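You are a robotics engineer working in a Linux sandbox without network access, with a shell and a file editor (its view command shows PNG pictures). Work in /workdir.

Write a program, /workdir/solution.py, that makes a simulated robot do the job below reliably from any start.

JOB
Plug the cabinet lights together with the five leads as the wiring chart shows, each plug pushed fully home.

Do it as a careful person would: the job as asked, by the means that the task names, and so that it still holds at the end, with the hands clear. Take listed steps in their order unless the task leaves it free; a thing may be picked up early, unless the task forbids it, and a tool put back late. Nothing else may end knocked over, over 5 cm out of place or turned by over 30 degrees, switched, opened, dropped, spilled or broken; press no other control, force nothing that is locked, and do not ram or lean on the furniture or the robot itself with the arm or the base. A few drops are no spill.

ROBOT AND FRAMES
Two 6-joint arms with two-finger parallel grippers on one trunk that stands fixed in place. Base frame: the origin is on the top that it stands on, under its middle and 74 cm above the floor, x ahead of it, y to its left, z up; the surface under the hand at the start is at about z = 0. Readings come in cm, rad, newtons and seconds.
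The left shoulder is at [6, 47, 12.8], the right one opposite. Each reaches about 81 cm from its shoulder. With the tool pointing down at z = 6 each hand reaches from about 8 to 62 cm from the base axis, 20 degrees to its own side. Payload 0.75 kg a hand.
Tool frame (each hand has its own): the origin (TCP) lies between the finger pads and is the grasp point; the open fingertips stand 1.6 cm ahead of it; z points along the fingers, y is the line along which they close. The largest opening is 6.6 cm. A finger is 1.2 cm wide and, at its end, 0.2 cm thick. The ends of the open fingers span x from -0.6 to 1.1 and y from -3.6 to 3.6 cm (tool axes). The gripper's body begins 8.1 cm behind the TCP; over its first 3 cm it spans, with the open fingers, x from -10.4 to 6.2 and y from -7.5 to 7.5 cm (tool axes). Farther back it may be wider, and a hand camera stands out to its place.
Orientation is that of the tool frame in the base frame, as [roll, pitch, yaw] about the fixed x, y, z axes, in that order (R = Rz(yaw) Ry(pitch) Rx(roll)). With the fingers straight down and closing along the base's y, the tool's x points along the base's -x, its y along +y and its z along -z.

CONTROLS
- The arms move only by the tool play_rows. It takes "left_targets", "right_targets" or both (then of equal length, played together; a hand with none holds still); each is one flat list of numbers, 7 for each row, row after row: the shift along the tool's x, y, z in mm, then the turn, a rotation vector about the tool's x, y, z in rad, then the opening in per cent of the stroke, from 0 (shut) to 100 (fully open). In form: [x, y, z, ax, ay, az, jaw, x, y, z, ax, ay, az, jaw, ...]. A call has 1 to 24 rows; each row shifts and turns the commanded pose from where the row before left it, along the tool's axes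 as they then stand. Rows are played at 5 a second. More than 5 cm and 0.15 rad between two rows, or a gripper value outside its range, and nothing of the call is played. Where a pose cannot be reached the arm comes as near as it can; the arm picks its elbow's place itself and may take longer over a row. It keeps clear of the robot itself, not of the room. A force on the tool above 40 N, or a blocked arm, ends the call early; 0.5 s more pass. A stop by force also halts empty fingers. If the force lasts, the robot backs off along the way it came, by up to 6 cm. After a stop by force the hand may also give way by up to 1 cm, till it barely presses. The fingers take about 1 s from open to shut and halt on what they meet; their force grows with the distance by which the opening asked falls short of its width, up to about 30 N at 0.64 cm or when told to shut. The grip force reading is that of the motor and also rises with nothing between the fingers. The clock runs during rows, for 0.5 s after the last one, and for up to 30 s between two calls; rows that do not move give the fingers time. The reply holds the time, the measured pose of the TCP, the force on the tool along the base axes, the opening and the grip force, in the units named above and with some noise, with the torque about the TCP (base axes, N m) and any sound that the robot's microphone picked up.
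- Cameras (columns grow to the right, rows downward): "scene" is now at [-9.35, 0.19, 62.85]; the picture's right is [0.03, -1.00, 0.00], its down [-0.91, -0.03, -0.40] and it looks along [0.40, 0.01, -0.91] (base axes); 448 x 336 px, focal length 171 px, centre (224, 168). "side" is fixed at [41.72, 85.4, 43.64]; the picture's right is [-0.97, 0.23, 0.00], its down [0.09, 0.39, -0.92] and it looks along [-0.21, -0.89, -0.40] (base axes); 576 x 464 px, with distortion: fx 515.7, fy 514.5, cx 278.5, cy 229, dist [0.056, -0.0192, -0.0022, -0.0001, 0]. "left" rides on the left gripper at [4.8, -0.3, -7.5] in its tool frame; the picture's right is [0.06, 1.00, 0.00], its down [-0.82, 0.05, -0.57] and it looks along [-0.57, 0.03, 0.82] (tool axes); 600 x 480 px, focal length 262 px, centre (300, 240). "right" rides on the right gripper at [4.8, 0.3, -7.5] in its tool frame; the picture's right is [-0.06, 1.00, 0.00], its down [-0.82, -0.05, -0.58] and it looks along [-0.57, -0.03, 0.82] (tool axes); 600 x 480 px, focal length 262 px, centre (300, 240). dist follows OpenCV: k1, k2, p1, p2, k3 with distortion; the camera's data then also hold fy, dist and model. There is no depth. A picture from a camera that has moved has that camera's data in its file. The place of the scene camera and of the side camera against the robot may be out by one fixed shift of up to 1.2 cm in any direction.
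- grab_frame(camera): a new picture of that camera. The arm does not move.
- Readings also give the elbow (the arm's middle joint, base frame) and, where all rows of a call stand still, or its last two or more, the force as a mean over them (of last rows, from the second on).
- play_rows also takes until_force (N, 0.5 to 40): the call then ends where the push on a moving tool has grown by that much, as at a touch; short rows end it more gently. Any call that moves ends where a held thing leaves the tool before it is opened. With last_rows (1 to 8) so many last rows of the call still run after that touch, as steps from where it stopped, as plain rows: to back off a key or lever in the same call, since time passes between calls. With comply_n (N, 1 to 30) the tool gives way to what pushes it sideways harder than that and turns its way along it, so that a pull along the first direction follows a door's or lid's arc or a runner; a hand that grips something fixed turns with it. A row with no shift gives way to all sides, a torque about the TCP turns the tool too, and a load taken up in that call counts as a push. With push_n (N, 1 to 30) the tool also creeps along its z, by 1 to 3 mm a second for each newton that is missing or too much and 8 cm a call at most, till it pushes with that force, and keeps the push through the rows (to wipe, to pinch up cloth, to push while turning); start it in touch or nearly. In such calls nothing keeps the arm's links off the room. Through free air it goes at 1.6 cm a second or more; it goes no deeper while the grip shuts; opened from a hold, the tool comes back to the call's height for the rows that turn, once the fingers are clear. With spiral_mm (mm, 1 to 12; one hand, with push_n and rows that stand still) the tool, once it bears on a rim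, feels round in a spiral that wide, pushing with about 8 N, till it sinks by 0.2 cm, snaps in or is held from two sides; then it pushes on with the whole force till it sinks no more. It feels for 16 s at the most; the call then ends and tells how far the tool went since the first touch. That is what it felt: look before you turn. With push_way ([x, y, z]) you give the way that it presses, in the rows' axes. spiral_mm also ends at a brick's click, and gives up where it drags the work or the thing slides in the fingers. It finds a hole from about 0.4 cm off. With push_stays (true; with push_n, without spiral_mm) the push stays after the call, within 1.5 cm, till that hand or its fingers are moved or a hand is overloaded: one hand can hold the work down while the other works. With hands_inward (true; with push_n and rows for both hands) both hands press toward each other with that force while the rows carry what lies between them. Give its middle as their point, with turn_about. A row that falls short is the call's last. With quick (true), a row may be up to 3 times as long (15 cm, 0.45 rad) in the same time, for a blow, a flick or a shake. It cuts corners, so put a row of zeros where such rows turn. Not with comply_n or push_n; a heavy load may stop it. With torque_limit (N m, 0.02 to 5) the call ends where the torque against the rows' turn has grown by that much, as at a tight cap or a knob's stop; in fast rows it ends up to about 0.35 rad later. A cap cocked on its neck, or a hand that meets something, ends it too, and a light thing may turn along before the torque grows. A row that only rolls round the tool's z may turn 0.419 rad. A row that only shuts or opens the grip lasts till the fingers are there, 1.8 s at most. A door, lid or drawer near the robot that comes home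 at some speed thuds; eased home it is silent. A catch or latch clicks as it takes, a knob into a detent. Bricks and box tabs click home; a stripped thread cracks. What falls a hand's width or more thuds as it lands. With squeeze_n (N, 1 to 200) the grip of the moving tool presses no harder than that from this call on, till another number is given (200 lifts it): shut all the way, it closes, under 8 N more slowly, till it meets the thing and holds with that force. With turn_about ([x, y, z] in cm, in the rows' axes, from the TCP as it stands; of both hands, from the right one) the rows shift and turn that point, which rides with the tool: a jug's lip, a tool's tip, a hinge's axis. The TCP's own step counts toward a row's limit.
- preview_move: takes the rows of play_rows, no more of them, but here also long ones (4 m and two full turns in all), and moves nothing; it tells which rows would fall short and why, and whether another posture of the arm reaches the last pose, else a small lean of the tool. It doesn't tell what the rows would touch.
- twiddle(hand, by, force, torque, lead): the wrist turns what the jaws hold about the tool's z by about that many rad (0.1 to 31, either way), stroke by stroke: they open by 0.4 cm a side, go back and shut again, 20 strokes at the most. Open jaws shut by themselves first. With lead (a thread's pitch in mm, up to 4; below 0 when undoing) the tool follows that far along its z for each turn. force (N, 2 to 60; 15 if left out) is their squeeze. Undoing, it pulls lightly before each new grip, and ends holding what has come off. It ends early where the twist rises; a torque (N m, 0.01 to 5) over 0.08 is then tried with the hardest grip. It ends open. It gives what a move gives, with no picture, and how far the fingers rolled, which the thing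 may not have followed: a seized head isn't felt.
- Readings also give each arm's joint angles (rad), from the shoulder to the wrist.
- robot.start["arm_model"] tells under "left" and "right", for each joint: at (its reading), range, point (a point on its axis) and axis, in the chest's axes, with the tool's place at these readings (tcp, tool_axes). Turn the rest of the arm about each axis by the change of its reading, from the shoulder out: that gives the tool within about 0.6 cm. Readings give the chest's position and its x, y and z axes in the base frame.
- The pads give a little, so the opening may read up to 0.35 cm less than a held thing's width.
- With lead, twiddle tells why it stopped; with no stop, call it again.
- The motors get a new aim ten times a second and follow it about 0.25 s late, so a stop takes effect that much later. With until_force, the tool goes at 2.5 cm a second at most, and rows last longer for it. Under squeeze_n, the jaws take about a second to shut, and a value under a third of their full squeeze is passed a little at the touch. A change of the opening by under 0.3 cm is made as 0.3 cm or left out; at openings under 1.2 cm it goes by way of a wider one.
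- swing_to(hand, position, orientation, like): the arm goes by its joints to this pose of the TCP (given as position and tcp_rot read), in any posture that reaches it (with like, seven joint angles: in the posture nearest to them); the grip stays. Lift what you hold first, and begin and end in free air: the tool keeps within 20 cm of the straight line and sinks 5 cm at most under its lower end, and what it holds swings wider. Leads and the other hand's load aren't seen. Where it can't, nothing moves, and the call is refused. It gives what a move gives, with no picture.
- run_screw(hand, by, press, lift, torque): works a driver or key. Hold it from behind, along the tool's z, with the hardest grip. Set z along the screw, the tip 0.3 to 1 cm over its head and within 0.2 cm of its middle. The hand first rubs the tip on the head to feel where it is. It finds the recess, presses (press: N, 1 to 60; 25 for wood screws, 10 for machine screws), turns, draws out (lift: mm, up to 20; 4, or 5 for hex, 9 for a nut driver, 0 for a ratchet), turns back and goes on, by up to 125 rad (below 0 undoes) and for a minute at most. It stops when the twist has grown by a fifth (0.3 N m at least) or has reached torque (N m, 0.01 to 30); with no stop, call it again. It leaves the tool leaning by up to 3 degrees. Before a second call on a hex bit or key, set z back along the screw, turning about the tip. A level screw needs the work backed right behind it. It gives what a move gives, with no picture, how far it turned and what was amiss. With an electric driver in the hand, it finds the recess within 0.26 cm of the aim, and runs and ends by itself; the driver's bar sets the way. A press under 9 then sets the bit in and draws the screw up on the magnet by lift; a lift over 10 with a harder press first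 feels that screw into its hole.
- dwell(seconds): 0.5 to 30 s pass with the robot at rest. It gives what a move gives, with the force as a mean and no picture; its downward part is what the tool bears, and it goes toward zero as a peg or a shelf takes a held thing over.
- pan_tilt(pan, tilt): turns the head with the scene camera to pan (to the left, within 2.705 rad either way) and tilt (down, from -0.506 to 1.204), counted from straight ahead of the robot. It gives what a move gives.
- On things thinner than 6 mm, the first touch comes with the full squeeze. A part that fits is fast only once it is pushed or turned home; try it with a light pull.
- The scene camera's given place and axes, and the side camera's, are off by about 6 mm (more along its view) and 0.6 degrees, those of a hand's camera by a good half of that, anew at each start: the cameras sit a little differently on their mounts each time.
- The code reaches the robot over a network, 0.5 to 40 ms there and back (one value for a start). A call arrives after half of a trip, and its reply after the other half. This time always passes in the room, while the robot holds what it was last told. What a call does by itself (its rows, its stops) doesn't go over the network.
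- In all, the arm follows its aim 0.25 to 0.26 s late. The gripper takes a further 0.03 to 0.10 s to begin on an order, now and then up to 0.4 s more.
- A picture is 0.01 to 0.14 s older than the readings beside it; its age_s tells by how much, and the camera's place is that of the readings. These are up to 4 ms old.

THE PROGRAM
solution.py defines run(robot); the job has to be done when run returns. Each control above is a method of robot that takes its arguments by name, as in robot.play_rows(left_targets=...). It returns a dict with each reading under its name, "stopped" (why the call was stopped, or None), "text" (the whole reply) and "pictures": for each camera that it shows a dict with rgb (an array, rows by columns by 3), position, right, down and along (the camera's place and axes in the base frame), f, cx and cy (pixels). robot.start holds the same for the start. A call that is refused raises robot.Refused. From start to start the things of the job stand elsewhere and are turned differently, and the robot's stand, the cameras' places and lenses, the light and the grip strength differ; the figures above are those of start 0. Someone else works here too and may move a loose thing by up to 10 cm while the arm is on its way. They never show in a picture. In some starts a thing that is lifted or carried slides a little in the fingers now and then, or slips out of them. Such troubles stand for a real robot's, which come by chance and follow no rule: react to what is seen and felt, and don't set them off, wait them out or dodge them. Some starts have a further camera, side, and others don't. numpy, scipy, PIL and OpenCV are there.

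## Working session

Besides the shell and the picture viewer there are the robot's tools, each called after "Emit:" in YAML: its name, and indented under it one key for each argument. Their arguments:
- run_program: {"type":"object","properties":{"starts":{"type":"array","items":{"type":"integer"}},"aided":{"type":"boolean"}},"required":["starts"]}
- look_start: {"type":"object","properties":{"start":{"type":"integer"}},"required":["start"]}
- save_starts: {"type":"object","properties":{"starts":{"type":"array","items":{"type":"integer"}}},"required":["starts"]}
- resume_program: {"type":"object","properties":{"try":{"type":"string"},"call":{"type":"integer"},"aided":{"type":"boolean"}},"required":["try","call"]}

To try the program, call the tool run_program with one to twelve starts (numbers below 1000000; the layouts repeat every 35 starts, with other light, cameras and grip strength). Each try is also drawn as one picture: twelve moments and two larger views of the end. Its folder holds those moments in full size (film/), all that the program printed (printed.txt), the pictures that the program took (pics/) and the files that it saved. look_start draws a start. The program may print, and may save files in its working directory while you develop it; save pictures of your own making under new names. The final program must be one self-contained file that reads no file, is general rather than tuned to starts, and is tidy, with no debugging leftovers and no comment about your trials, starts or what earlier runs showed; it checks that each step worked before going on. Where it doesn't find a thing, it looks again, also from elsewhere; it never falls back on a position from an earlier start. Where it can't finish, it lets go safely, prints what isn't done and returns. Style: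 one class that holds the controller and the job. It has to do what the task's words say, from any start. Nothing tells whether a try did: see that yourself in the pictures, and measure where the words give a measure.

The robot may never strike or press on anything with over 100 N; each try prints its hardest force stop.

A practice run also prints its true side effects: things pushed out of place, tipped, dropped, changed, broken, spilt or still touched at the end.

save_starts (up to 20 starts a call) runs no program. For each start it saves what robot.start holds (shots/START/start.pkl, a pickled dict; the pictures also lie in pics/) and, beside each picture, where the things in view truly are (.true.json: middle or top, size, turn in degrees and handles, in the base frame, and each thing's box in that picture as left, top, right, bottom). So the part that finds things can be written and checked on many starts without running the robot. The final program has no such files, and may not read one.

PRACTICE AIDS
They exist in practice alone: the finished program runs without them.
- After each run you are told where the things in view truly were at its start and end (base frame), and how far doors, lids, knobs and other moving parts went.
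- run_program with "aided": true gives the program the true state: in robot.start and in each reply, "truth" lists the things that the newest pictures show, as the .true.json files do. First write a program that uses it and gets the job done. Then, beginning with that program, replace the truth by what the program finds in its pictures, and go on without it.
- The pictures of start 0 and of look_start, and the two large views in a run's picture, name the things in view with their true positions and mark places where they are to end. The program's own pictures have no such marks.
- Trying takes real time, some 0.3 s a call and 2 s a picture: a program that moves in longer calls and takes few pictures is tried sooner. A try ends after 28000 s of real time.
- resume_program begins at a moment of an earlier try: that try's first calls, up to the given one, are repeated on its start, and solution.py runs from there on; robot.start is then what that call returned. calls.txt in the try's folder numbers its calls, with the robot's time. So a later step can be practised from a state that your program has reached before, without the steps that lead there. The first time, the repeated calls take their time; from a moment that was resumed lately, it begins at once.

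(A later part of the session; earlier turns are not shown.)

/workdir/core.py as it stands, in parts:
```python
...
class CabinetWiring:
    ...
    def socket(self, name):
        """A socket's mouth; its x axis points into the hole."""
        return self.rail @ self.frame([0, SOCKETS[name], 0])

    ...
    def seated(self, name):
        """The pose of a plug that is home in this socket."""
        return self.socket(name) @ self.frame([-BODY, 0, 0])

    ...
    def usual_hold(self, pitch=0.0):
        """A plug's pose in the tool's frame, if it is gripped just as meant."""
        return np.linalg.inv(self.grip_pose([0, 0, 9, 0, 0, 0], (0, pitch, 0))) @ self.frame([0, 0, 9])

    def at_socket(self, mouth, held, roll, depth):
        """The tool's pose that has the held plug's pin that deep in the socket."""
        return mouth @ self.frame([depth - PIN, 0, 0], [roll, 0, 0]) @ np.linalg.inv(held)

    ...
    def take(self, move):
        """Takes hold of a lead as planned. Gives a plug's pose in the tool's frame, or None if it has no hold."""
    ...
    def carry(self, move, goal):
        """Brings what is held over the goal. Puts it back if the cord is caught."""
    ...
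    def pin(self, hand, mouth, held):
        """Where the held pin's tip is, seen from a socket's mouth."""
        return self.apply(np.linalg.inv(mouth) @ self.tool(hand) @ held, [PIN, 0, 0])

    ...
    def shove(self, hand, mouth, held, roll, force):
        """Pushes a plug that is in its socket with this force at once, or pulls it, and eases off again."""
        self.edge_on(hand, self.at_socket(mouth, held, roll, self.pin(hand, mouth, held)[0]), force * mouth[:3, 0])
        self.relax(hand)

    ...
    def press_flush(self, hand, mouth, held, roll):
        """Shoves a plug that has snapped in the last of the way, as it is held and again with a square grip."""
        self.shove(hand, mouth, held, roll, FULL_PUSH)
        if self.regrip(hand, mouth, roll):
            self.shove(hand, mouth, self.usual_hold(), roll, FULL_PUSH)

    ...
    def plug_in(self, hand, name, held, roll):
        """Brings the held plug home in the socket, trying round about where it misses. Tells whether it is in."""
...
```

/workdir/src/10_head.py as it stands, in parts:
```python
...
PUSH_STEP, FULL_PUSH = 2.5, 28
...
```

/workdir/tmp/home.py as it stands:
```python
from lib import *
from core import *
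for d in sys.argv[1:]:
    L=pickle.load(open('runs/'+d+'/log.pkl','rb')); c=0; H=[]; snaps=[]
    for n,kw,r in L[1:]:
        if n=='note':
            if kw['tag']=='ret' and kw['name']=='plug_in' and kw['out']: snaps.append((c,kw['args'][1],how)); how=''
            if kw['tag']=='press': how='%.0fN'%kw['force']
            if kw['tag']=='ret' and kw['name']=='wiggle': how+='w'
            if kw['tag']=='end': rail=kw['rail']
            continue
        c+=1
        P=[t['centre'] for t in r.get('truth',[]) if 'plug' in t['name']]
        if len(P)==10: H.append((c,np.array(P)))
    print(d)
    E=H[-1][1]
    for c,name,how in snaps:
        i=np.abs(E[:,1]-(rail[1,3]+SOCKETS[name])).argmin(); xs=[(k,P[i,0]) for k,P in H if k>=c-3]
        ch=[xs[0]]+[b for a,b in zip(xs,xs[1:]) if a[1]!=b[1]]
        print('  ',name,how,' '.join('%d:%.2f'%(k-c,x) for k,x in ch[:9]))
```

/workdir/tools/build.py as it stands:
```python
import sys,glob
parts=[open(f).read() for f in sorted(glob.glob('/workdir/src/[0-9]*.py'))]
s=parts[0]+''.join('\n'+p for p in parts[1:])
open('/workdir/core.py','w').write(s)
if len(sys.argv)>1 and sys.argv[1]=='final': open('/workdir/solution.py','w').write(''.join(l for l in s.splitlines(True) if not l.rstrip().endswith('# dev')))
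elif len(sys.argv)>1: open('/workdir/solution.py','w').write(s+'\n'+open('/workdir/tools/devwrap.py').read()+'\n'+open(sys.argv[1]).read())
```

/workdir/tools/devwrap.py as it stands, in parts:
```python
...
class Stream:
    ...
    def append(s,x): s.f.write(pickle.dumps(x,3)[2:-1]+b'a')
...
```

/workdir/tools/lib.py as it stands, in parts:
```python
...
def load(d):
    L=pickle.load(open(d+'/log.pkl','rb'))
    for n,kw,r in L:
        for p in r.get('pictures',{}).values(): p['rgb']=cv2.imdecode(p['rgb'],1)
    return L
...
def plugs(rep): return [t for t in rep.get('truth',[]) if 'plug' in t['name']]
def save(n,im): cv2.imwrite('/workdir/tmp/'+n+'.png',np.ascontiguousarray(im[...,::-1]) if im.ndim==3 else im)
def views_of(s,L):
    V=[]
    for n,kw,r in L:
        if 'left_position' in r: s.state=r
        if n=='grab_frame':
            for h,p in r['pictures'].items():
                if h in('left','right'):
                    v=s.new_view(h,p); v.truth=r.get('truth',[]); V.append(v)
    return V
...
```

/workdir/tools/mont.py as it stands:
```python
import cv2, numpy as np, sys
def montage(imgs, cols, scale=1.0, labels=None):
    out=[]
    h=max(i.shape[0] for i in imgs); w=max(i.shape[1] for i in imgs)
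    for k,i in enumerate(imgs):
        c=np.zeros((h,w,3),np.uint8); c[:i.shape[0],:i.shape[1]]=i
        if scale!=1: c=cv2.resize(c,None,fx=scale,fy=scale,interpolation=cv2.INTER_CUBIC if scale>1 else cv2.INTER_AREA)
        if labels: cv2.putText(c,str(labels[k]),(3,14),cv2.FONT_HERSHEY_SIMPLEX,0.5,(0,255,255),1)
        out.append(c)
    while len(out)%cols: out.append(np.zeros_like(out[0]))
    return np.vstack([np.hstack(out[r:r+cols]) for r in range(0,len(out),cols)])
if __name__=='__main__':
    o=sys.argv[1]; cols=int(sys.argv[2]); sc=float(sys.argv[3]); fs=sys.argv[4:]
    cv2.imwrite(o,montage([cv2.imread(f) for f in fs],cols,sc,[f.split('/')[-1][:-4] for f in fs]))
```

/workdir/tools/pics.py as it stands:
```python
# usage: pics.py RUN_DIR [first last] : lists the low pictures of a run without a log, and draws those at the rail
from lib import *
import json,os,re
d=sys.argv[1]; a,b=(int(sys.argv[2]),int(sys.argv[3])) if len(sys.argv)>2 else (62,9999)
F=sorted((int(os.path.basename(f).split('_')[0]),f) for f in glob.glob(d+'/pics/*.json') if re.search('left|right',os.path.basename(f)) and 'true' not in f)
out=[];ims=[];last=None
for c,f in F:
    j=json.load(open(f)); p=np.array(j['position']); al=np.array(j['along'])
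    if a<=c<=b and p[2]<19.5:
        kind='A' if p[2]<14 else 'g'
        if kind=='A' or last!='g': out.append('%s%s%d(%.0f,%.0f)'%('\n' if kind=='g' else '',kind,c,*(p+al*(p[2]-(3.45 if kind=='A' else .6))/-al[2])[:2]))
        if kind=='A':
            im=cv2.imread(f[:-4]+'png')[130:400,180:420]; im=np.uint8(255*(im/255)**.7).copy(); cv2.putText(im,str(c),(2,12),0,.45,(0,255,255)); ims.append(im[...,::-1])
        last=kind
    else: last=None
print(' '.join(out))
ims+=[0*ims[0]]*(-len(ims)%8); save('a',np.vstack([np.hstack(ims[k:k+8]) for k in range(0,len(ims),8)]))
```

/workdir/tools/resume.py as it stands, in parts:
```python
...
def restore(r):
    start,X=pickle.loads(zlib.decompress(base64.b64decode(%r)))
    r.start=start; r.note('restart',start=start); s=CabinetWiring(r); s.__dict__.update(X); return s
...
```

View /workdir/tmp/a.png

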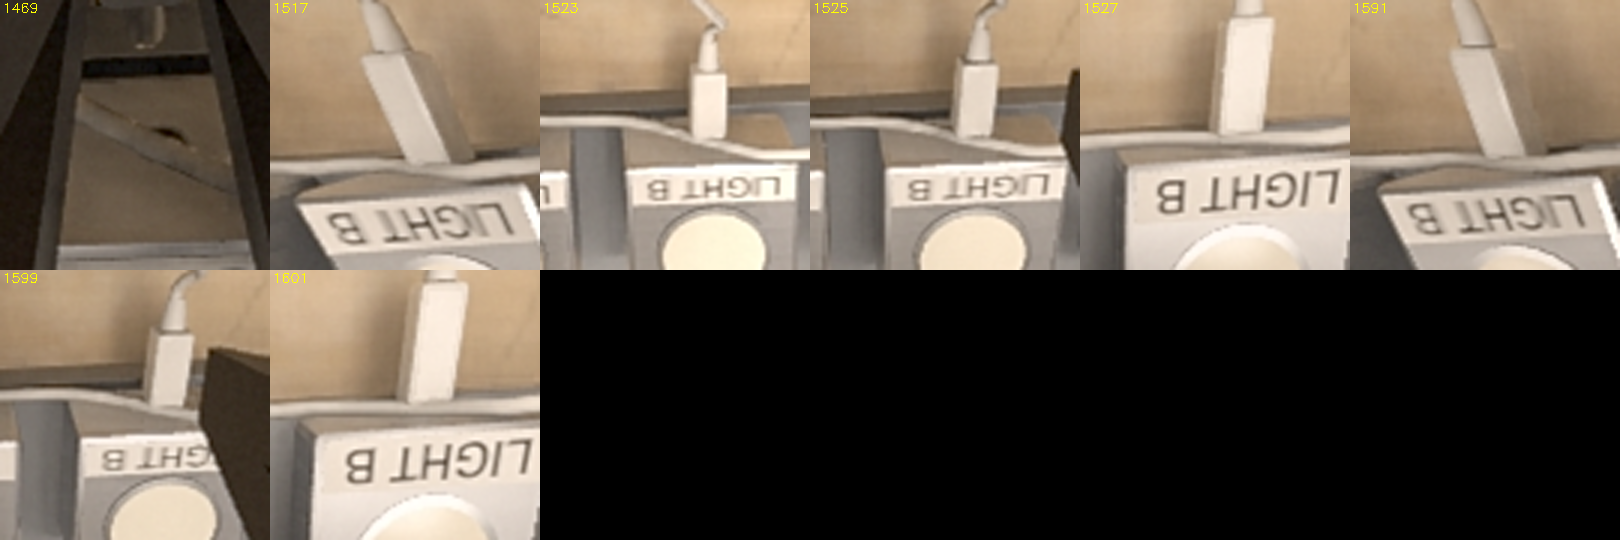

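View /workdir/runs/024_start110/film.png

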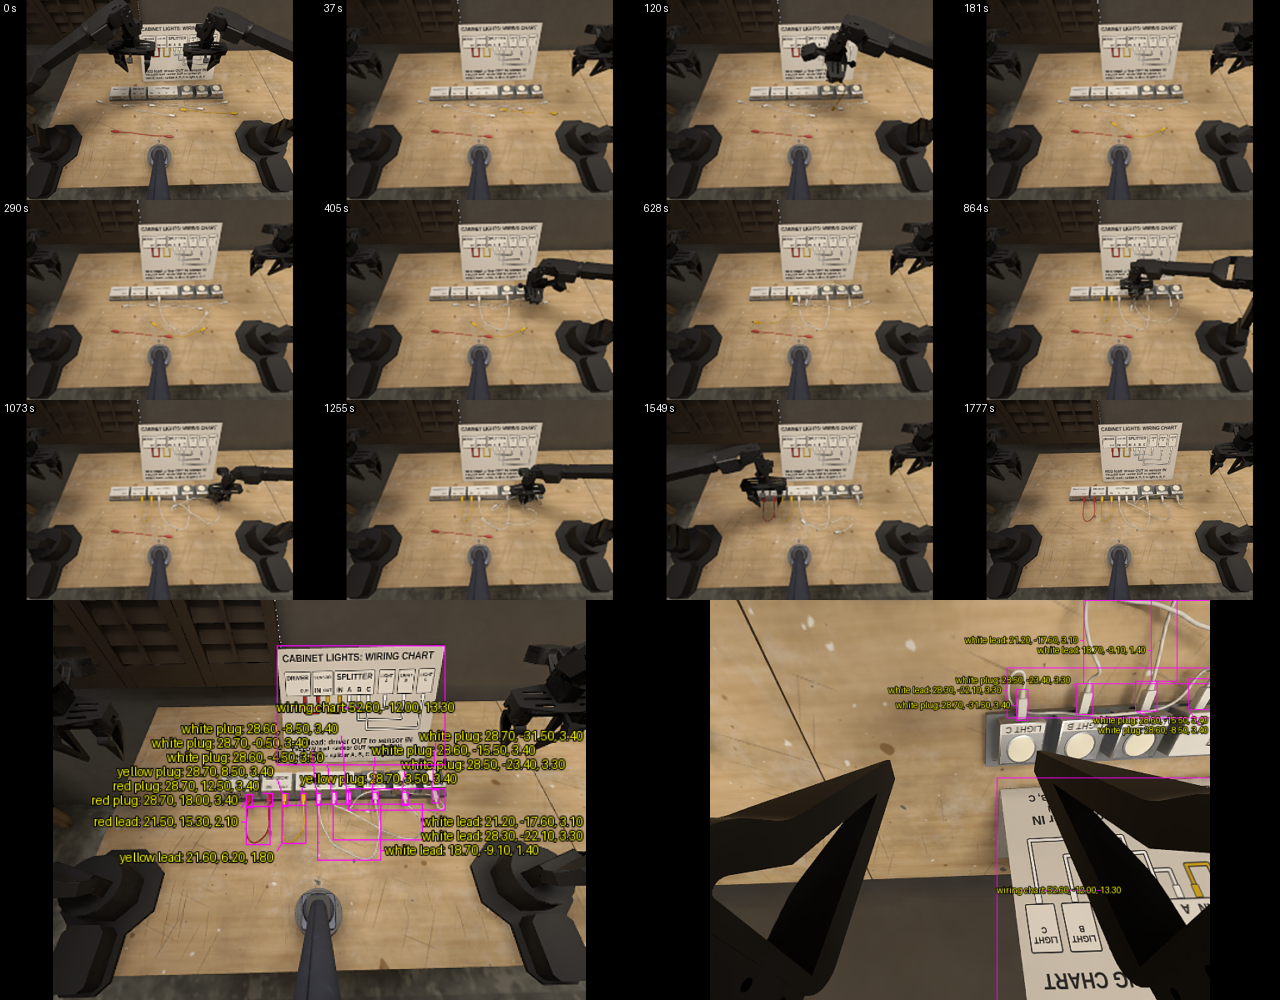

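```bash
cd /workdir && cat src/50_leads.py; sed -n 1,200p src/35_maps.py
```

```text
    # ------------------------------------------------------------------ finding the leads

    def plug_stencils(self):
        """For each direction of the pin, weights that add up to 1 on a lone plug seen from above."""
        cells = (np.moveaxis(np.indices((73, 73)), 0, -1) - 36) * CELL
        stencils = []
        for yaw in np.arange(72) * np.pi / 36:
            x, y = cells @ self.way(yaw), np.abs(cells @ self.way(yaw + np.pi / 2))
            masks = [((x >= x0) & (x <= x1) & (y >= y0) & (y <= y1), weight) for x0, x1, y0, y1, weight in STENCIL]
            stencils.append((yaw, np.float32(sum(mask * weight / mask.sum() for mask, weight in masks))))
        return stencils

    def same_plug(self, a, b):
        apart = np.linalg.norm(a.at - b.at)
        return apart < 1.1 or apart < 2.2 and abs((a.at - b.at) @ self.way(b.yaw + np.pi / 2)) < 0.7

    def plug_shapes(self, layer):
        """The score, place and heading of what looks like a plug in a layer seen from above, both ways round."""
        blur, padded = cv2.GaussianBlur(layer, (0, 0), 3.5), np.pad(layer, 50)
        for row, column in np.argwhere((blur > 0.55) & (blur == ndimage.maximum_filter(blur, 11))):
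            piece = padded[row + 4:row + 97, column + 4:column + 97]
            scores = np.array([cv2.matchTemplate(piece, stencil, cv2.TM_CCORR) for _, stencil in self.stencils])
            first = np.unravel_index(scores.argmax(), scores.shape)[0]
            for turn in (0, 36):
                turns = (first + turn + np.arange(-3, 4)) % 72
                k, i, j = np.unravel_index(scores[turns].argmax(), scores[turns].shape)
                at = self.from_cells([column + j - 10, row + i - 10])
                yield scores[turns[k], i, j], at, self.stencils[turns[k]][0]

    @staticmethod
    def new_end(at, height, yaw, score, socket=None):
        """An end of a lead; its score is 0 if the plug isn't seen. It is looked for again within its spread."""
        return Item(at=at, height=height, yaw=yaw, score=score, socket=socket, spread=1.2)

    def seated_end(self, name):
        return self.new_end(self.seated(name)[:2, 3], self.rail[2, 3], self.heading(self.rail), 1, name)

    def plug_candidates(self, space):
        """What looks like a plug in a colour's space; a doubtful one comes both ways round."""
        found, plugs = [], []
        for first in range(0, 12, 3):
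            height = LEVELS[first + 1]
            for score, at, yaw in self.plug_shapes(np.float32(space[first:first + 4].max(0)) / 255):
                found.append(self.new_end(at, height, yaw, score - 0.06 * (height - HALF)))
        for plug in sorted(found, key=lambda plug: -plug.score):
            near = [other for other in plugs if self.same_plug(plug, other)]
            rivals = [other for other in near if np.cos(plug.yaw - other.yaw) >= 0 or plug.score <= other.score - 0.2]
            if plug.score > 0.4 and not rivals:
                plugs.append(plug)
        return plugs[:12]

    def boot(self, plug):
        """Where the cord leaves a plug."""
        return np.r_[plug.at + BOOT * self.way(plug.yaw), plug.height]

    @staticmethod
    def varied(costs, states):
        """Picks cheap states of a search (x, y, z, yaw, slope), but not too many from one spot."""
        order = np.argsort(costs)
        cells = np.rint(states[order] / [0.25, 0.25, 0.4, 0.2, 0.3]) @ [1e9, 1e6, 1e4, 20, 1]
        order = order[np.sort(np.unique(cells, return_index=True)[1])]
        spots = np.rint(states[order, :2] / 1.5) @ [1e3, 1]
        grouped = np.argsort(spots, kind="stable")
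        ranks = np.arange(len(order)) - np.searchsorted(spots[grouped], spots[grouped])
        return order[grouped][np.argsort(costs[order][grouped] + 0.04 * ranks)[:500]]

    def trace(self, space, length, start, ends):
        """Follows a cord from a plug. For each end, and for none, gives the cost and the course of the best way."""
        bends = np.array(list(product((-0.4, -0.2, -0.08, 0, 0.08, 0.2, 0.4), (-0.2, 0, 0.2))))
        aside = np.array(list(product((-0.2, 0, 0.2), (-0.3, 0, 0.3) if start.socket else (-0.3, 0, 0.4, 0.8, 1.3))))
        places = self.boot(start) + np.c_[aside[:, :1] * self.way(start.yaw + np.pi / 2), aside[:, 1]]
        angles, costs = np.tile([start.yaw + np.pi, 0], (len(places), 1)), np.abs(aside).sum(1)
        history, best = [(places, None)], {}
        for count in range(1, int((length + 3) / STEP)):
            parents, bend = np.repeat(np.arange(len(places)), len(bends)), np.tile(bends, (len(places), 1))
            slopes = np.clip(angles[parents, 1] + bend[:, 1], -1.2, 1.2)
            yaws = angles[parents, 0] + bend[:, 0] / np.cos(slopes)
            places = places[parents] + STEP * np.c_[self.way(yaws) * np.cos(slopes)[:, None], np.sin(slopes)]
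            slopes[places[:, 2] < LEVELS[0]] = 0
            places[:, 2] = np.maximum(places[:, 2], LEVELS[0])
            costs = costs[parents] + STEP * (1 - self.probe(space, places) + 0.01 * places[:, 2])
            costs += 2 * np.sum(bend ** 2, axis=1)
            keep = self.varied(costs, np.c_[places, yaws, slopes])
            places, angles, costs = places[keep], np.c_[yaws[keep], slopes[keep]], costs[keep]
            history.append((places, parents[keep]))
            short = length - count * STEP
            totals = {None: costs} if 0 <= short - 1 < STEP else {}
            for k, end in enumerate(ends if short < 4 else []):
                off = np.sum(((places - self.boot(end)) / [0.4, 0.4, 0.8]) ** 2, axis=1)
                totals[k] = costs + off + 3 * (1 - np.cos(angles[:, 0] - end.yaw)) + short ** 2 + 0.15 * short
            for key, total in totals.items():
                if total.min() < best.get(key, [np.inf])[0]:
                    best[key] = (total.min(), count, total.argmin())
        courses = {}
        for key, (cost, count, index) in best.items():
            course = []
            for places, parents in history[count:0:-1]:
                course.append(places[index])
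                index = parents[index]
            courses[key] = (cost, np.array(course[::-1]))
        return courses

    def seated(self, name):
        """The pose of a plug that is home in this socket."""
        return self.socket(name) @ self.frame([-BODY, 0, 0])

    def is_empty(self, views, name, colour):
        """Whether the views show that no plug of this colour stands in the socket."""
        top = self.apply(self.seated(name), list(product(np.linspace(-1, 1, 6), (-0.3, 0, 0.3), (HALF,))))
        shares = []
        for view in views:
            pixels = self.project(view, top).T[::-1]
            shown = ndimage.map_coordinates(self.arms[view.hand].free, pixels, order=0).all()
            if shown and np.linalg.norm(view.camera[:3, 3] - top[0]) < 38:
                tint = self.tints(view)[..., COLOURS.index(colour)]
                shares.append(ndimage.map_coordinates(tint, pixels, order=1).mean())
        return len(shares) > 1 and np.percentile(shares, 75) < 0.62

    @staticmethod
    def finished(ends):
        return any({end.socket for end in ends} == set(names) for _, *names in CHART)

    def recalled(self, ends):
        """How much it speaks for two ends being one lead's that they were so before."""
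        if self.finished(ends):
            return 1.5 * SURE
        return SURE * any(all(np.linalg.norm(new.at - old.at) < old.spread for new, old in zip(ends, olds))
                          for pair in self.known for olds in (pair, pair[::-1]))

    def pairings(self, space, length, ends):
        """The ways to make a lead of one or two of these ends: their costs, the ends' numbers and the cord's course."""
        traces = [self.trace(space, length, end, ends) for end in ends]
        flaws = [30 * max(0.8 - end.score, 0) for end in ends]
        for i, trace in enumerate(traces):
            yield trace[None][0] + 25 + flaws[i], (i,), trace[None][1]
            for j in range(i + 1, len(ends)):
                ways = [trace[j], (traces[j][i][0], traces[j][i][1][::-1])]
                if np.linalg.norm(self.boot(ends[i]) - self.boot(ends[j])) < length + 1:
                    ways.append((trace[None][0] + 18, trace[None][1]))
                cost, course = min(ways, key=lambda way: way[0])
                yield cost + flaws[i] + flaws[j] - self.recalled([ends[i], ends[j]]), (i, j), course

    def find_leads(self, space, colour, plugs):
        """The leads of a colour, each with its ends, its cord's course and the margin by which that pairing wins."""
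        jobs = [names for shade, *names in CHART if shade == colour]
        ends = [self.seated_end(name) for names in jobs for name in names if name in self.plugged]
        seated = set(range(len(ends)))
        ends += plugs if len(ends) < 2 * len(jobs) else []
        same = [next(i for i, other in enumerate(ends) if self.same_plug(end, other)) for end in ends]
        choices = sorted(self.pairings(space, CORDS[colour], ends), key=lambda choice: choice[0])
        choices = [choice for k, choice in enumerate(choices) if k < 26 or set(choice[1]) <= seated]
        options = []
        for count in range(len(jobs) + 1):
            for chosen in combinations(choices, count):
                used = [same[i] for _, pair, _ in chosen for i in pair]
                if len(set(used)) == len(used) and set(used) >= seated:
                    options.append((sum(cost for cost, _, _ in chosen) + 45 * (len(jobs) - count), chosen))
        least, best = min(options, key=lambda option: option[0], default=(0, []))
        leads = []
        for cost, pair, course in best:
            rivals = [total for total, chosen in options
                      if {same[i] for i in pair} not in [{same[i] for i in other} for _, other, _ in chosen]]
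            step = course[-1] - course[-4]
            hidden = self.new_end(course[-1, :2], course[-1, 2], np.arctan2(step[1], step[0]), 0)
            leads.append(Item(colour=colour, ends=[*(ends[i] for i in pair), hidden][:2], course=course, doubt=cost,
                              space=space, margin=min(rivals, default=np.inf) - least))
        return leads
    # ------------------------------------------------------------------ colours and the view from above

    @staticmethod
    def hues(rgb):
        """Green and blue against red, which shadows leave nearly unchanged."""
        logs = np.log(cv2.GaussianBlur(rgb.astype(np.float32), (0, 0), 0.6) + 4)
        return logs[..., 1:] - logs[..., :1]

    def find_wood(self, hand, views):
        samples = []
        for view in views:
            ground = self.on_level(view, np.indices(view.rgb.shape[1::-1]).T, 0)
            table = (np.abs(ground[..., 0] - 17) < 11) & (np.abs(ground[..., 1]) < 35) & self.arms[hand].free
            samples.append(np.c_[self.hues(view.rgb)[table], view.rgb.max(2)[table]][::20])
        self.arms[hand].wood = np.median(np.concatenate(samples), axis=0)

    def tints(self, view):
        """How far each pixel has each lead's colour rather than the table's, from 0 to 1."""
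        wood = np.float32(self.arms[view.hand].wood)
        green, blue = np.moveaxis(self.hues(view.rgb) - wood[:2], -1, 0)
        lit = np.clip((view.rgb.max(2) / wood[2] - 0.3) / 0.12, 0, 1)
        red = np.clip((-green - 0.1) / 0.5, 0, 1)
        yellow = np.clip((green - blue - 0.15) / 0.6, 0, 1) * (1 - red)
        white = np.clip((blue - 0.05) / 0.26, 0, 1)
        return np.stack([white * lit, yellow, red], -1)

    @staticmethod
    def from_cells(cells):
        """The places of cells that are given as (column, row)."""
        return GRID[0, 0] + CELL * np.asarray(cells)[..., ::-1]

    @staticmethod
    def sample(chart, places):
        """The values of a chart of the table at places (x, y)."""
        cells = (np.asarray(places)[..., :2] - GRID[0, 0]) / CELL
        return ndimage.map_coordinates(chart, cells.reshape(-1, 2).T, order=1).reshape(cells.shape[:-1])

    @staticmethod
    def flatten(view, image, height):
        """An image that goes with the view, as seen from above if all of it lay at that height."""
        cells = np.array([[0, CELL, GRID[0, 0, 0]], [CELL, 0, GRID[0, 0, 1]], [0, 0, height]])
        cells[:, 2] -= view.camera[:3, 3]
        lens = np.array([[view.f, 0, view.centre[0]], [0, view.f, view.centre[1]], [0, 0, 1]])
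        return cv2.warpPerspective(image, lens @ view.camera[:3, :3].T @ cells, GRID.shape[1::-1],
                                   flags=cv2.INTER_LINEAR | cv2.WARP_INVERSE_MAP)

    @staticmethod
    def coarseness(view):
        """About how much of the table a pixel covers at each cell; large behind the camera."""
        place, along = view.camera[:3, 3].astype(np.float32), view.camera[:3, 2].astype(np.float32)
        x, y = np.float32(GRID[:, :1, 0]) - place[0], np.float32(GRID[:1, :, 1]) - place[1]
        depth = x * along[0] + y * along[1] - place[2] * along[2]
        return np.where(depth > 1, (x * x + y * y + place[2] ** 2) / place[2] / view.f, np.float32(9))

    def on_rail(self, view):
        """The pixels of a view that the rail and the plugs in it take up."""
        blocks = [((-0.35, 7), (y, y + 8), (-3.5, 1.9)) for y in range(-32, 32, 8)]
        blocks += [((BOOT - BODY, 0), (SOCKETS[name] - 0.7, SOCKETS[name] + 0.7), (-0.7, 0.7)) for name in self.plugged]
        hidden = np.zeros(view.rgb.shape[:2], np.uint8)
        for block in blocks:
            corners = self.apply(self.rail, list(product(*block)))
            if np.min((corners - view.camera[:3, 3]) @ view.camera[:3, 2]) > 1:
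                cv2.fillConvexPoly(hidden, cv2.convexHull(np.int32(np.rint(self.project(view, corners)))), 1)
        return hidden > 0

    def carve(self, views):
        """How far the views agree on each lead's colour, from 0 to 255, by colour, level, row and column."""
        images, floor, unseen = [], 0.1, 1e-5
        for view in views:
            shown = np.pad(self.arms[view.hand].free & ~self.on_rail(view), 1)
            inside = np.minimum(cv2.distanceTransform(np.uint8(shown), cv2.DIST_L2, 3)[1:-1, 1:-1] / 6, 1)
            rays = self.sight(view, np.indices(view.rgb.shape[1::-1]).T) @ view.camera[:3, :3].T
            weight = np.float32(inside * np.maximum(-rays[..., 2] / np.linalg.norm(rays, axis=2) - 0.45, 0)) ** 2
            # Where another lead shows, this one may lie beneath it.
            tints = np.minimum(self.tints(view) @ np.float32(0.6 * np.eye(3) + 0.4), 1)
            images.append(np.dstack([np.log(floor + (1 - floor) * tints), np.ones_like(weight)]) * weight[..., None])
        x, y = np.moveaxis((GRID - self.rail[:2, 3]) @ self.rail[:2, :2], -1, 0)
        free = (GRID[..., 0] < 43) & (np.abs(GRID[..., 1]) < 54.5) & ((x < 0) | (np.abs(y) > 31))
        for centre, radius, _ in POSTS[:3]:
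            free &= np.linalg.norm(GRID - centre, axis=2) > radius
        space = np.empty((3, len(LEVELS), *free.shape), np.uint8)
        for k, height in enumerate(LEVELS):
            total = np.moveaxis(sum(self.flatten(view, image, height) for view, image in zip(views, images)), -1, 0)
            shares = (np.exp((total[:3] - 0.7 * unseen) / (total[3] + unseen)) - floor) / (1 - floor)
            space[:, k] = np.clip(255 * shares, 0, 255) * free
        return space

    @staticmethod
    def probe(space, points):
        """The values of one colour's space at points, from 0 to 1."""
        cells = np.rint((points - [*GRID[0, 0], LEVELS[0]]) / [CELL, CELL, LEVELS[1] - LEVELS[0]]).astype(int)
        return np.float32(space.take(np.ravel_multi_index(cells.T[[2, 0, 1]], space.shape, mode="clip"))) / 255
```

```bash
cd /workdir && ./py tmp/home.py 023_start62 023_start63 023_start64 023_start65 023_start66 023_start67 2>&1 | cut -c1-150
```

```text
023_start62
   splitter IN 22Nw -3:33.40 -1:33.70 333:33.60
   sensor OUT 20N -3:33.20 -2:33.30 -1:33.60 7:33.70
   splitter C 20N -3:33.20 -2:33.30 -1:33.70
   light C 25Nw -3:33.50 6:33.60
   splitter B 18N -3:33.20 -2:33.30 -1:33.60 9:33.70
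   light B 20N -3:33.20 -2:33.30 -1:33.70
   driver OUT 22N -3:33.30 -2:33.40 -1:33.70
   sensor IN 22N -3:33.20 -2:33.40 -1:33.70
   splitter A 18N -3:33.30 -2:33.50 -1:33.60 9:33.70
   light A 20N -3:33.20 -1:33.60 0:33.70
023_start63
   driver OUT 20N -3:33.20 -2:33.40 -1:33.50 8:33.70
   sensor IN 18N -3:33.20 -2:33.30 -1:33.50 7:33.70
   splitter IN 25Nw -3:33.40 -1:33.70
   sensor OUT 22N -3:33.20 -2:33.40 -1:33.50 9:33.70
   light B 22N -3:33.20 -1:33.50 8:33.70
   splitter B 12N -3:33.20 -2:33.30 -1:33.70
   splitter C 15N -3:33.20 -2:33.30 -1:33.70
   light C 20N -3:33.20 -2:33.30 -1:33.70
   light A 18Nw -3:33.50 -1:33.60
   splitter A 18N -3:33.30 -2:33.40 -1:33.70
023_start64
   sensor OUT 20N -3:33.30 -1:33.70
   splitter IN 15N -3:33.20 -1:33.70
   light B 10N -3:33.20 -2:33.30 -1:33.60 1:33.70 488:33.60
   splitter B 15N -3:33.20 -2:33.50 -1:33.70
   sensor IN 25N -3:33.20 -2:33.40 -1:33.70
   driver OUT 25N -3:33.20 -1:33.70
   splitter A 15N -3:33.20 -1:33.60 1:33.70
   light A 15N -3:33.20 -2:33.30 -1:33.70
   light C 18N -3:33.20 -2:33.40 -1:33.70
   splitter C 15N -3:33.20 -2:33.30 -1:33.70
023_start65
   sensor OUT 20N -3:33.30 -2:33.50 -1:33.70
   splitter IN 22N -3:33.20 -2:33.30 -1:33.60 2:33.70 8:33.60 9:33.70
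   splitter C 18N -3:33.20 -1:33.60 1:33.70
   light C 12N -3:33.30 -2:33.40 -1:33.60 1:33.70
   splitter B 15N -3:33.30 -2:33.40 -1:33.70 402:33.60
   light B 20N -3:33.30 -1:33.70
   driver OUT 25Nww -3:33.50 -1:33.60
   sensor IN 18N -3:33.20 -2:33.30 -1:33.60 1:33.70
   splitter A 15N -3:33.20 -2:33.30 -1:33.60 1:33.70
   light A 22N -3:33.30 -1:33.70
023_start66
   sensor OUT 22N -3:33.20 -1:33.70
   splitter IN 18N -3:33.20 -1:33.60 7:33.70
   splitter C 10N -3:33.20 -2:33.30 -1:33.60 1:33.70
   light C 18N -3:33.30 -2:33.50 -1:33.60 1:33.70 6:33.60 7:33.70
   splitter B 18N -3:33.20 -1:33.70
   light B 18N -3:33.30 -2:33.50 -1:33.70
   splitter A 20N -3:33.20 -2:33.30 -1:33.60
   light A 20N -3:33.20 -2:33.30 -1:33.70
   driver OUT 22N -3:33.40 -1:33.60 9:33.70
   sensor IN 18N -3:33.20 -2:33.50 0:33.60 9:33.70
023_start67
   light C 20N -3:33.20 -2:33.30 -1:33.60 6:33.70
   splitter C 20N -3:33.20 -2:33.50 -1:33.70
   splitter B 15N -3:33.20 -2:33.30 -1:33.70 346:33.60
   light B 18N -3:33.20 -2:33.30 -1:33.70
   sensor IN 20N -3:33.30 -1:33.70
   driver OUT 10N -3:33.20 -2:33.30 -1:33.60
   splitter A 12N -3:33.10 -2:33.20 -1:33.60 1:33.70
   light A 15N -3:33.20 -2:33.40 -1:33.70
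   splitter IN 15N -3:33.20 -1:33.70
   sensor OUT 12N -3:33.20 -2:33.40 -1:33.70
```

```bash
cd /workdir && ./py tools/rep.py 1 runs/023_start66 | head -4; cat > tmp/hyst.py <<'E'
def main(r):
    s=restore(r); m=s.move; hand=m.hand; name=m.socket
    def x():
        rep=r.grab_frame(camera=hand); at=s.seated(name)[:3,3]
        t=min((t for t in rep['truth'] if 'plug' in t['name']),key=lambda t:np.linalg.norm(np.array(t['centre'])-at))
        return '%s pin %.3f'%(t['centre'],s.pin(hand,s.socket(name),s.usual_hold())[0])
    held=s.take(m); print('held',held is not None)
    mouth=s.socket(name)
    s.carry(m,s.at_socket(mouth,held,m.roll,-2.6)); print(s.plug_in(hand,name,held,m.roll),x())
    s.press_flush(hand,mouth,held,m.roll); print('flush',x()); held=s.usual_hold()
    for F in (6,9,12,14,16,18,20,22):
        n=s.snaps; s.shove(hand,mouth,held,m.roll,-F); a=x(); t=[l for l in s.state['text'].split('\n') if 'heard' in l]
        d=s.pin(hand,mouth,held)[0]
        if d<0.1: print(F,a,'out'); break
        s.shove(hand,mouth,held,m.roll,FULL_PUSH); print(F,a,t,'->',x(),'snaps',s.snaps-n)
E
grep -c . runs/023_start66/calls.txt
```

```text
== runs/023_start66
cal 0.14 
c61 [w3 w4 w4 y5 r1] l y (26,-10,65°) >senUT lean(-0.2, 0, 0) high $16 P[26 32] P(22N 1.05) 
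c151 [w-3 w-3 w-1 y'-3 r-5] l y (24,32,80°) >splIN $2 P(18N 0.96) STOP[stopped in row 1 (left h] 
917
```

```bash
cd /workdir && ./py tools/resume.py 023_start66 151 tmp/hyst.py
```

```text
built 27068
```

Emit:
resume_program:
  try: "023_start66"
  call: 151
  aided: true

```text
start 66: the program ran to its end; ended at 258 s after 85 calls; force stops 0; side effects: ul yellow lead q is still touched; picture: runs/026_start66/film.png
truly, at the start (base frame, cm): red lead middle [12.9, 21.8, 0.3]; red plug middle [15.1, 34.7, 0.6], turned -88.0 degrees; red plug middle [10.7, 9.0, 0.6], turned -97.0 degrees; yellow lead middle [21.2, -21.2, 0.4]; yellow plug middle [26.5, -9.3, 0.6], turned -117.0 degrees; yellow plug middle [17.3, -33.7, 0.6], turned 92.0 degrees; white lead middle [22.0, -19.4, 0.2]; white plug middle [21.0, 0.6, 0.6], turned -78.0 degrees; white plug middle [23.0, -39.4, 0.6], turned -92.0 degrees; white lead middle [32.1, 27.5, 0.3]; white plug middle [35.3, 47.1, 0.6], turned -95.0 degrees; white plug middle [26.1, 8.5, 0.7], turned -114.0 degrees; white lead middle [28.5, 5.6, 0.2]; white plug middle [29.2, 25.7, 0.6], turned -83.0 degrees; white plug middle [27.5, -14.4, 0.6], turned -93.0 degrees; wiring chart middle [57.8, 10.3, 13.3], turned -89.0 degrees
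truly, at the end (base frame, cm): red lead middle [12.9, 21.8, 0.3]; red plug middle [15.1, 34.7, 0.6], turned -88.0 degrees; red plug middle [10.7, 9.0, 0.6], turned -97.0 degrees; yellow lead middle [26.6, 9.6, 2.0]; yellow plug middle [33.7, 13.5, 3.4], turned -78.0 degrees; yellow plug middle [32.7, 8.4, 3.0], turned -37.0 degrees; white lead middle [22.0, -19.4, 0.2]; white plug middle [20.9, 0.6, 0.6], turned -79.0 degrees; white plug middle [23.0, -39.4, 0.6], turned -92.0 degrees; white lead middle [32.1, 27.5, 0.3]; white plug middle [35.3, 47.1, 0.6], turned -87.0 degrees; white plug middle [26.3, 8.4, 0.7], turned -113.0 degrees; white lead middle [28.5, 5.6, 0.2]; white plug middle [29.2, 25.7, 0.6], turned -103.0 degrees; white plug middle [27.5, -14.4, 0.6], turned -100.0 degrees; wiring chart middle [57.8, 10.3, 13.3], turned -89.0 degrees
held True
True [33.6, 8.5, 3.4] pin 1.008
flush [33.7, 8.5, 3.4] pin 0.639
6 [33.7, 8.5, 3.4] pin 0.644 [] -> [33.7, 8.5, 3.4] pin 0.645 snaps 0
9 [33.7, 8.5, 3.4] pin 0.645 [] -> [33.7, 8.5, 3.4] pin 0.636 snaps 0
12 [33.7, 8.5, 3.4] pin 0.627 [] -> [33.7, 8.5, 3.4] pin 0.638 snaps 0
14 [33.7, 8.5, 3.4] pin 0.627 [] -> [33.7, 8.5, 3.4] pin 0.649 snaps 0
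16 [33.6, 8.5, 3.4] pin 0.525 [] -> [33.7, 8.5, 3.4] pin 0.631 snaps 0
18 [32.7, 8.4, 3.0] pin -0.320 out
cpu 3 rss 261
```

```bash
cd /workdir && cat > tmp/hyst.py <<'E'
def main(r):
    s=restore(r); m=s.move; hand=m.hand; name=m.socket
    def x():
        rep=r.grab_frame(camera=hand); at=s.seated(name)[:3,3]
        t=min((t for t in rep['truth'] if 'plug' in t['name']),key=lambda t:np.linalg.norm(np.array(t['centre'])-at))
        return t['centre'][0]
    held=s.take(m); print('held',held is not None)
    mouth=s.socket(name)
    s.carry(m,s.at_socket(mouth,held,m.roll,-2.6)); print(s.plug_in(hand,name,held,m.roll),x())
    s.press_flush(hand,mouth,held,m.roll); print('flush',x()); held=s.usual_hold()
    p=lambda: s.pin(hand,mouth,held)[0]
    for target in (0.12,0.15,0.18,0.21,0.24,0.28,0.32,0.4):
        p0=p(); F=13.; out=[]
        for k in range(16):
            a=p(); s.shove(hand,mouth,held,m.roll,-F); out.append('%.1f:%.2f'%(F,p0-p()))
            if p0-p()>target: break
            if a-p()<0.015: F+=0.5
        a=x(); n=s.snaps; back=p0-p()
        if back>0.8: print('out',out); break
        s.shove(hand,mouth,held,m.roll,FULL_PUSH); print(out[-3:],'back %.3f'%back,a,'->',x(),'snaps',s.snaps-n,'fwd %.3f'%(p()-p0+back))
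E
./py tools/resume.py 023_start66 151 tmp/hyst.py
```

```text
built 27068
```

Emit:
resume_program:
  try: "023_start66"
  call: 151
  aided: true

```text
start 66: the program ran to its end; ended at 341 s after 190 calls; force stops 0; side effects: ul yellow lead q is still touched; picture: runs/027_start66/film.png
truly, at the start (base frame, cm): red lead middle [12.9, 21.8, 0.3]; red plug middle [15.1, 34.7, 0.6], turned -88.0 degrees; red plug middle [10.7, 9.0, 0.6], turned -97.0 degrees; yellow lead middle [21.2, -21.2, 0.4]; yellow plug middle [26.5, -9.3, 0.6], turned -117.0 degrees; yellow plug middle [17.3, -33.7, 0.6], turned 92.0 degrees; white lead middle [22.0, -19.4, 0.2]; white plug middle [21.0, 0.6, 0.6], turned -78.0 degrees; white plug middle [23.0, -39.4, 0.6], turned -92.0 degrees; white lead middle [32.1, 27.5, 0.3]; white plug middle [35.3, 47.1, 0.6], turned -95.0 degrees; white plug middle [26.1, 8.5, 0.7], turned -114.0 degrees; white lead middle [28.5, 5.6, 0.2]; white plug middle [29.2, 25.7, 0.6], turned -83.0 degrees; white plug middle [27.5, -14.4, 0.6], turned -93.0 degrees; wiring chart middle [57.8, 10.3, 13.3], turned -89.0 degrees
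truly, at the end (base frame, cm): red lead middle [12.9, 21.8, 0.3]; red plug middle [15.1, 34.7, 0.6], turned -88.0 degrees; red plug middle [10.7, 9.0, 0.6], turned -97.0 degrees; yellow lead middle [26.6, 9.5, 2.0]; yellow plug middle [33.7, 13.5, 3.4], turned -25.0 degrees; yellow plug middle [32.7, 8.3, 3.1], turned -1.0 degrees; white lead middle [22.0, -19.4, 0.2]; white plug middle [20.9, 0.6, 0.6], turned -79.0 degrees; white plug middle [23.0, -39.4, 0.6], turned -92.0 degrees; white lead middle [32.0, 27.4, 0.3]; white plug middle [35.3, 47.1, 0.6], turned -90.0 degrees; white plug middle [26.4, 8.3, 0.7], turned -112.0 degrees; white lead middle [28.5, 5.6, 0.2]; white plug middle [29.2, 25.7, 0.6], turned -96.0 degrees; white plug middle [27.5, -14.4, 0.6], turned -100.0 degrees; wiring chart middle [57.8, 10.3, 13.3], turned -89.0 degrees
held True
True 33.6
flush 33.7
['14.0:0.09', '14.5:0.09', '15.0:0.15'] back 0.154 33.5 -> 33.7 snaps 0 fwd 0.144
['13.0:0.09', '13.0:0.15'] back 0.152 33.5 -> 33.7 snaps 0 fwd 0.143
['13.5:0.16', '14.0:0.17', '14.5:0.19'] back 0.186 33.5 -> 33.7 snaps 0 fwd 0.207
['14.5:0.13', '15.0:0.17', '15.0:0.39'] back 0.387 33.3 -> 33.6 snaps 0 fwd 0.369
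['14.0:0.07', '14.0:0.08', '14.5:0.28'] back 0.279 33.4 -> 33.7 snaps 0 fwd 0.287
['15.0:0.22', '15.5:0.23', '16.0:0.33'] back 0.327 33.3 -> 33.7 snaps 0 fwd 0.329
['14.0:0.17', '14.5:0.20', '14.5:0.32'] back 0.323 33.4 -> 33.7 snaps 0 fwd 0.337
out ['13.0:0.00', '13.5:0.01', '14.0:0.03', '14.0:0.03', '14.5:0.08', '14.5:0.22', '14.5:0.95']
cpu 3 rss 261
```

```bash
cd /workdir && cp tmp/final_024.py solution.py
cat > tmp/hist.py <<'E'
# the survey picture from above the right half of the rail, after each move
from lib import *
import json,os,re
d=sys.argv[1]; a,b=int(sys.argv[2]),int(sys.argv[3]); want=np.array(eval(sys.argv[4]))
F=sorted((int(os.path.basename(f).split('_')[0]),f) for f in glob.glob(d+'/pics/*right*.json') if 'true' not in f)
ims=[]
for c,f in F:
    j=json.load(open(f)); p=np.array(j['position'])
    if a<=c<=b and np.linalg.norm((p-want)*[1,.6,1])<3.5:
        im=cv2.imread(f[:-4]+'png')[0:260,40:560][::-1,::-1]; im=np.uint8(255*(im/255)**.8).copy(); cv2.putText(im,str(c),(2,14),0,.5,(0,255,255)); ims.append(im[...,::-1])
print(len(ims)); ims=ims[-12:]; ims+=[0*ims[0]]*(-len(ims)%3); save('a',np.vstack([np.hstack(ims[k:k+3]) for k in range(0,len(ims),3)]))
E
for c in 1517 1519 1521 1523 1525 1527; do python3 -c "import json;j=json.load(open('runs/024_start110/pics/${c}_right.json'));print($c,j['position'])"; done
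```

```text
1517 [26.34, -6.17, 27.17]
1519 [16.59, -6.7, 27.32]
1521 [14.0, -6.64, 28.25]
1523 [14.23, -26.82, 28.37]
1525 [17.1, -28.69, 27.41]
1527 [27.09, -28.9, 27.19]
```

```bash
cd /workdir && sed -i 's/\[0:260,40:560\]/[40:330,40:560]/' tmp/hist.py && ./py tmp/hist.py runs/024_start110 400 1530 "[17.1,-27,27.4]"
```

```text
23
```

View /workdir/tmp/a.png

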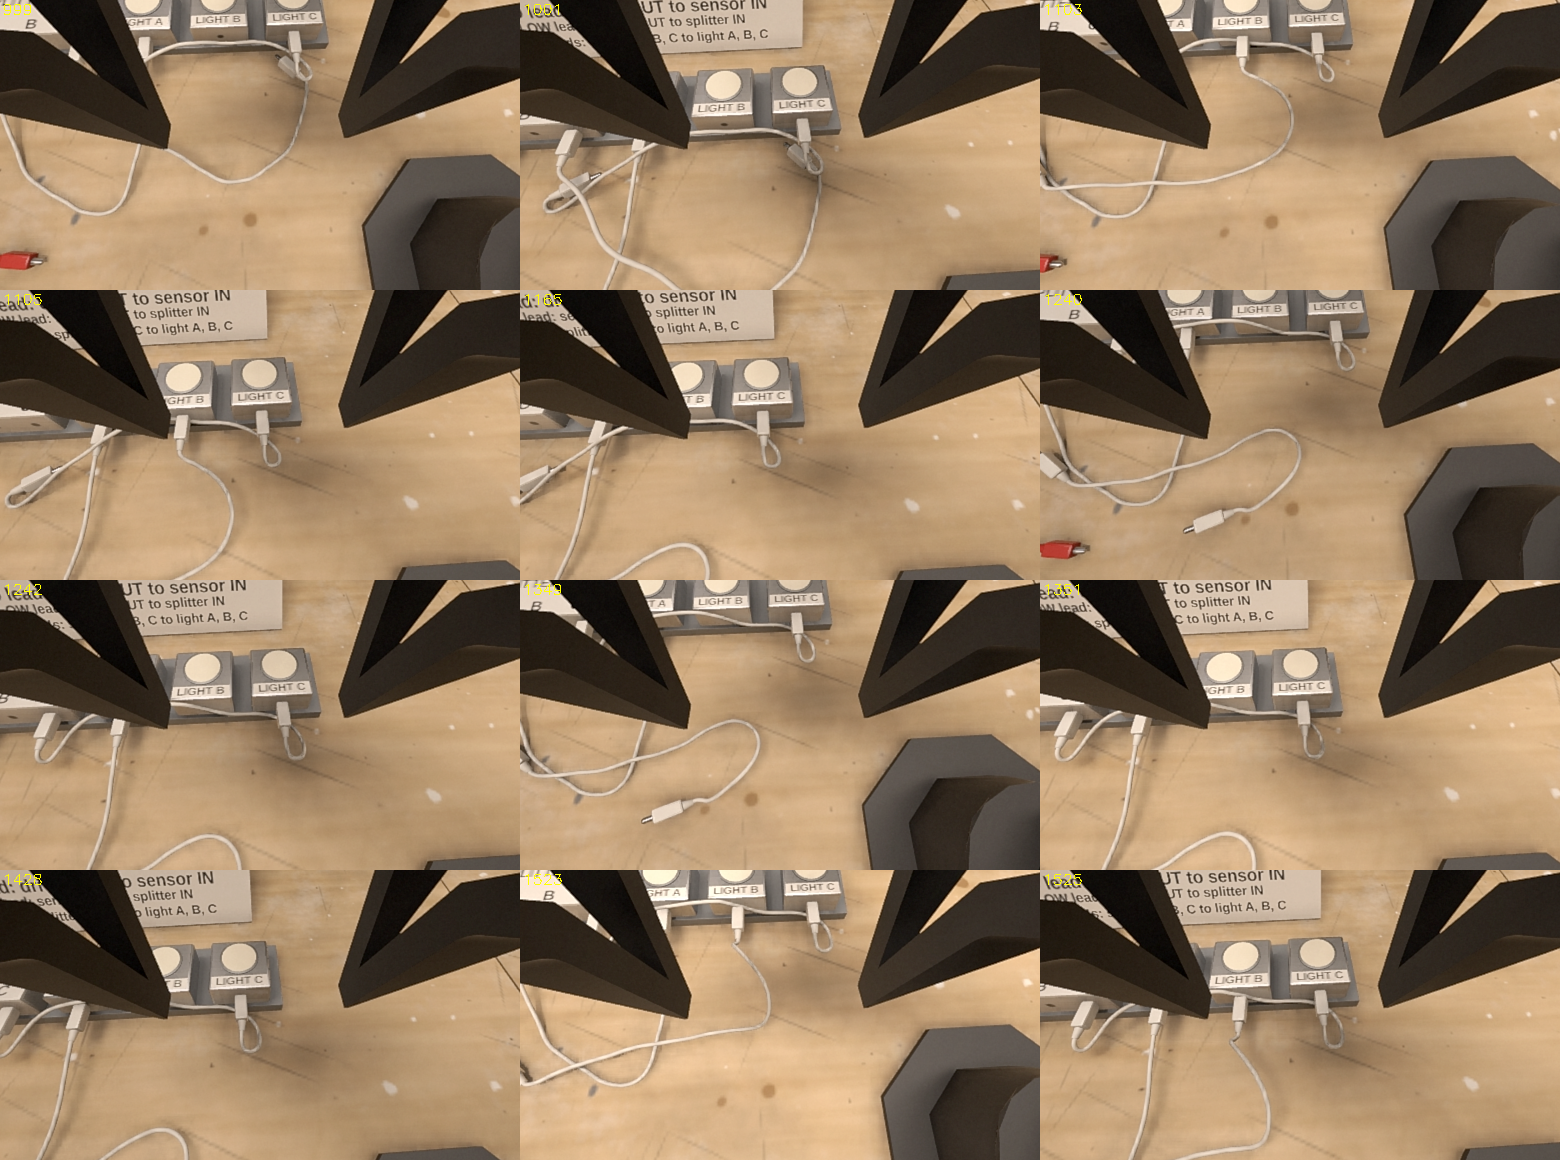

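```bash
cd /workdir && ./py tools/pics.py runs/024_start110 | head -12; sed -i 's/\[40:330,40:560\]/[0:330,0:520]/' tmp/hist.py; ./py tmp/hist.py runs/024_start110 590 1000 "[14.2,-8,28.3]"
```

```text
g64(26,-9) 
g148(24,-16) A186(27,-0) 
g247(23,-34) A268(28,-16) 
g339(16,-29) A379(27,-4) A392(27,-4) A411(27,-4) 
g467(25,5) A501(28,4) 
g568(24,28) A589(28,9) 
g649(24,-47) A687(27,-31) 
g744(31,-3) A762(28,-9) 
g879(36,-32) 
g938(20,-14) A962(28,-31) A1056(27,-23) 
g1185(24,-19) A1206(27,-8) 
11
```

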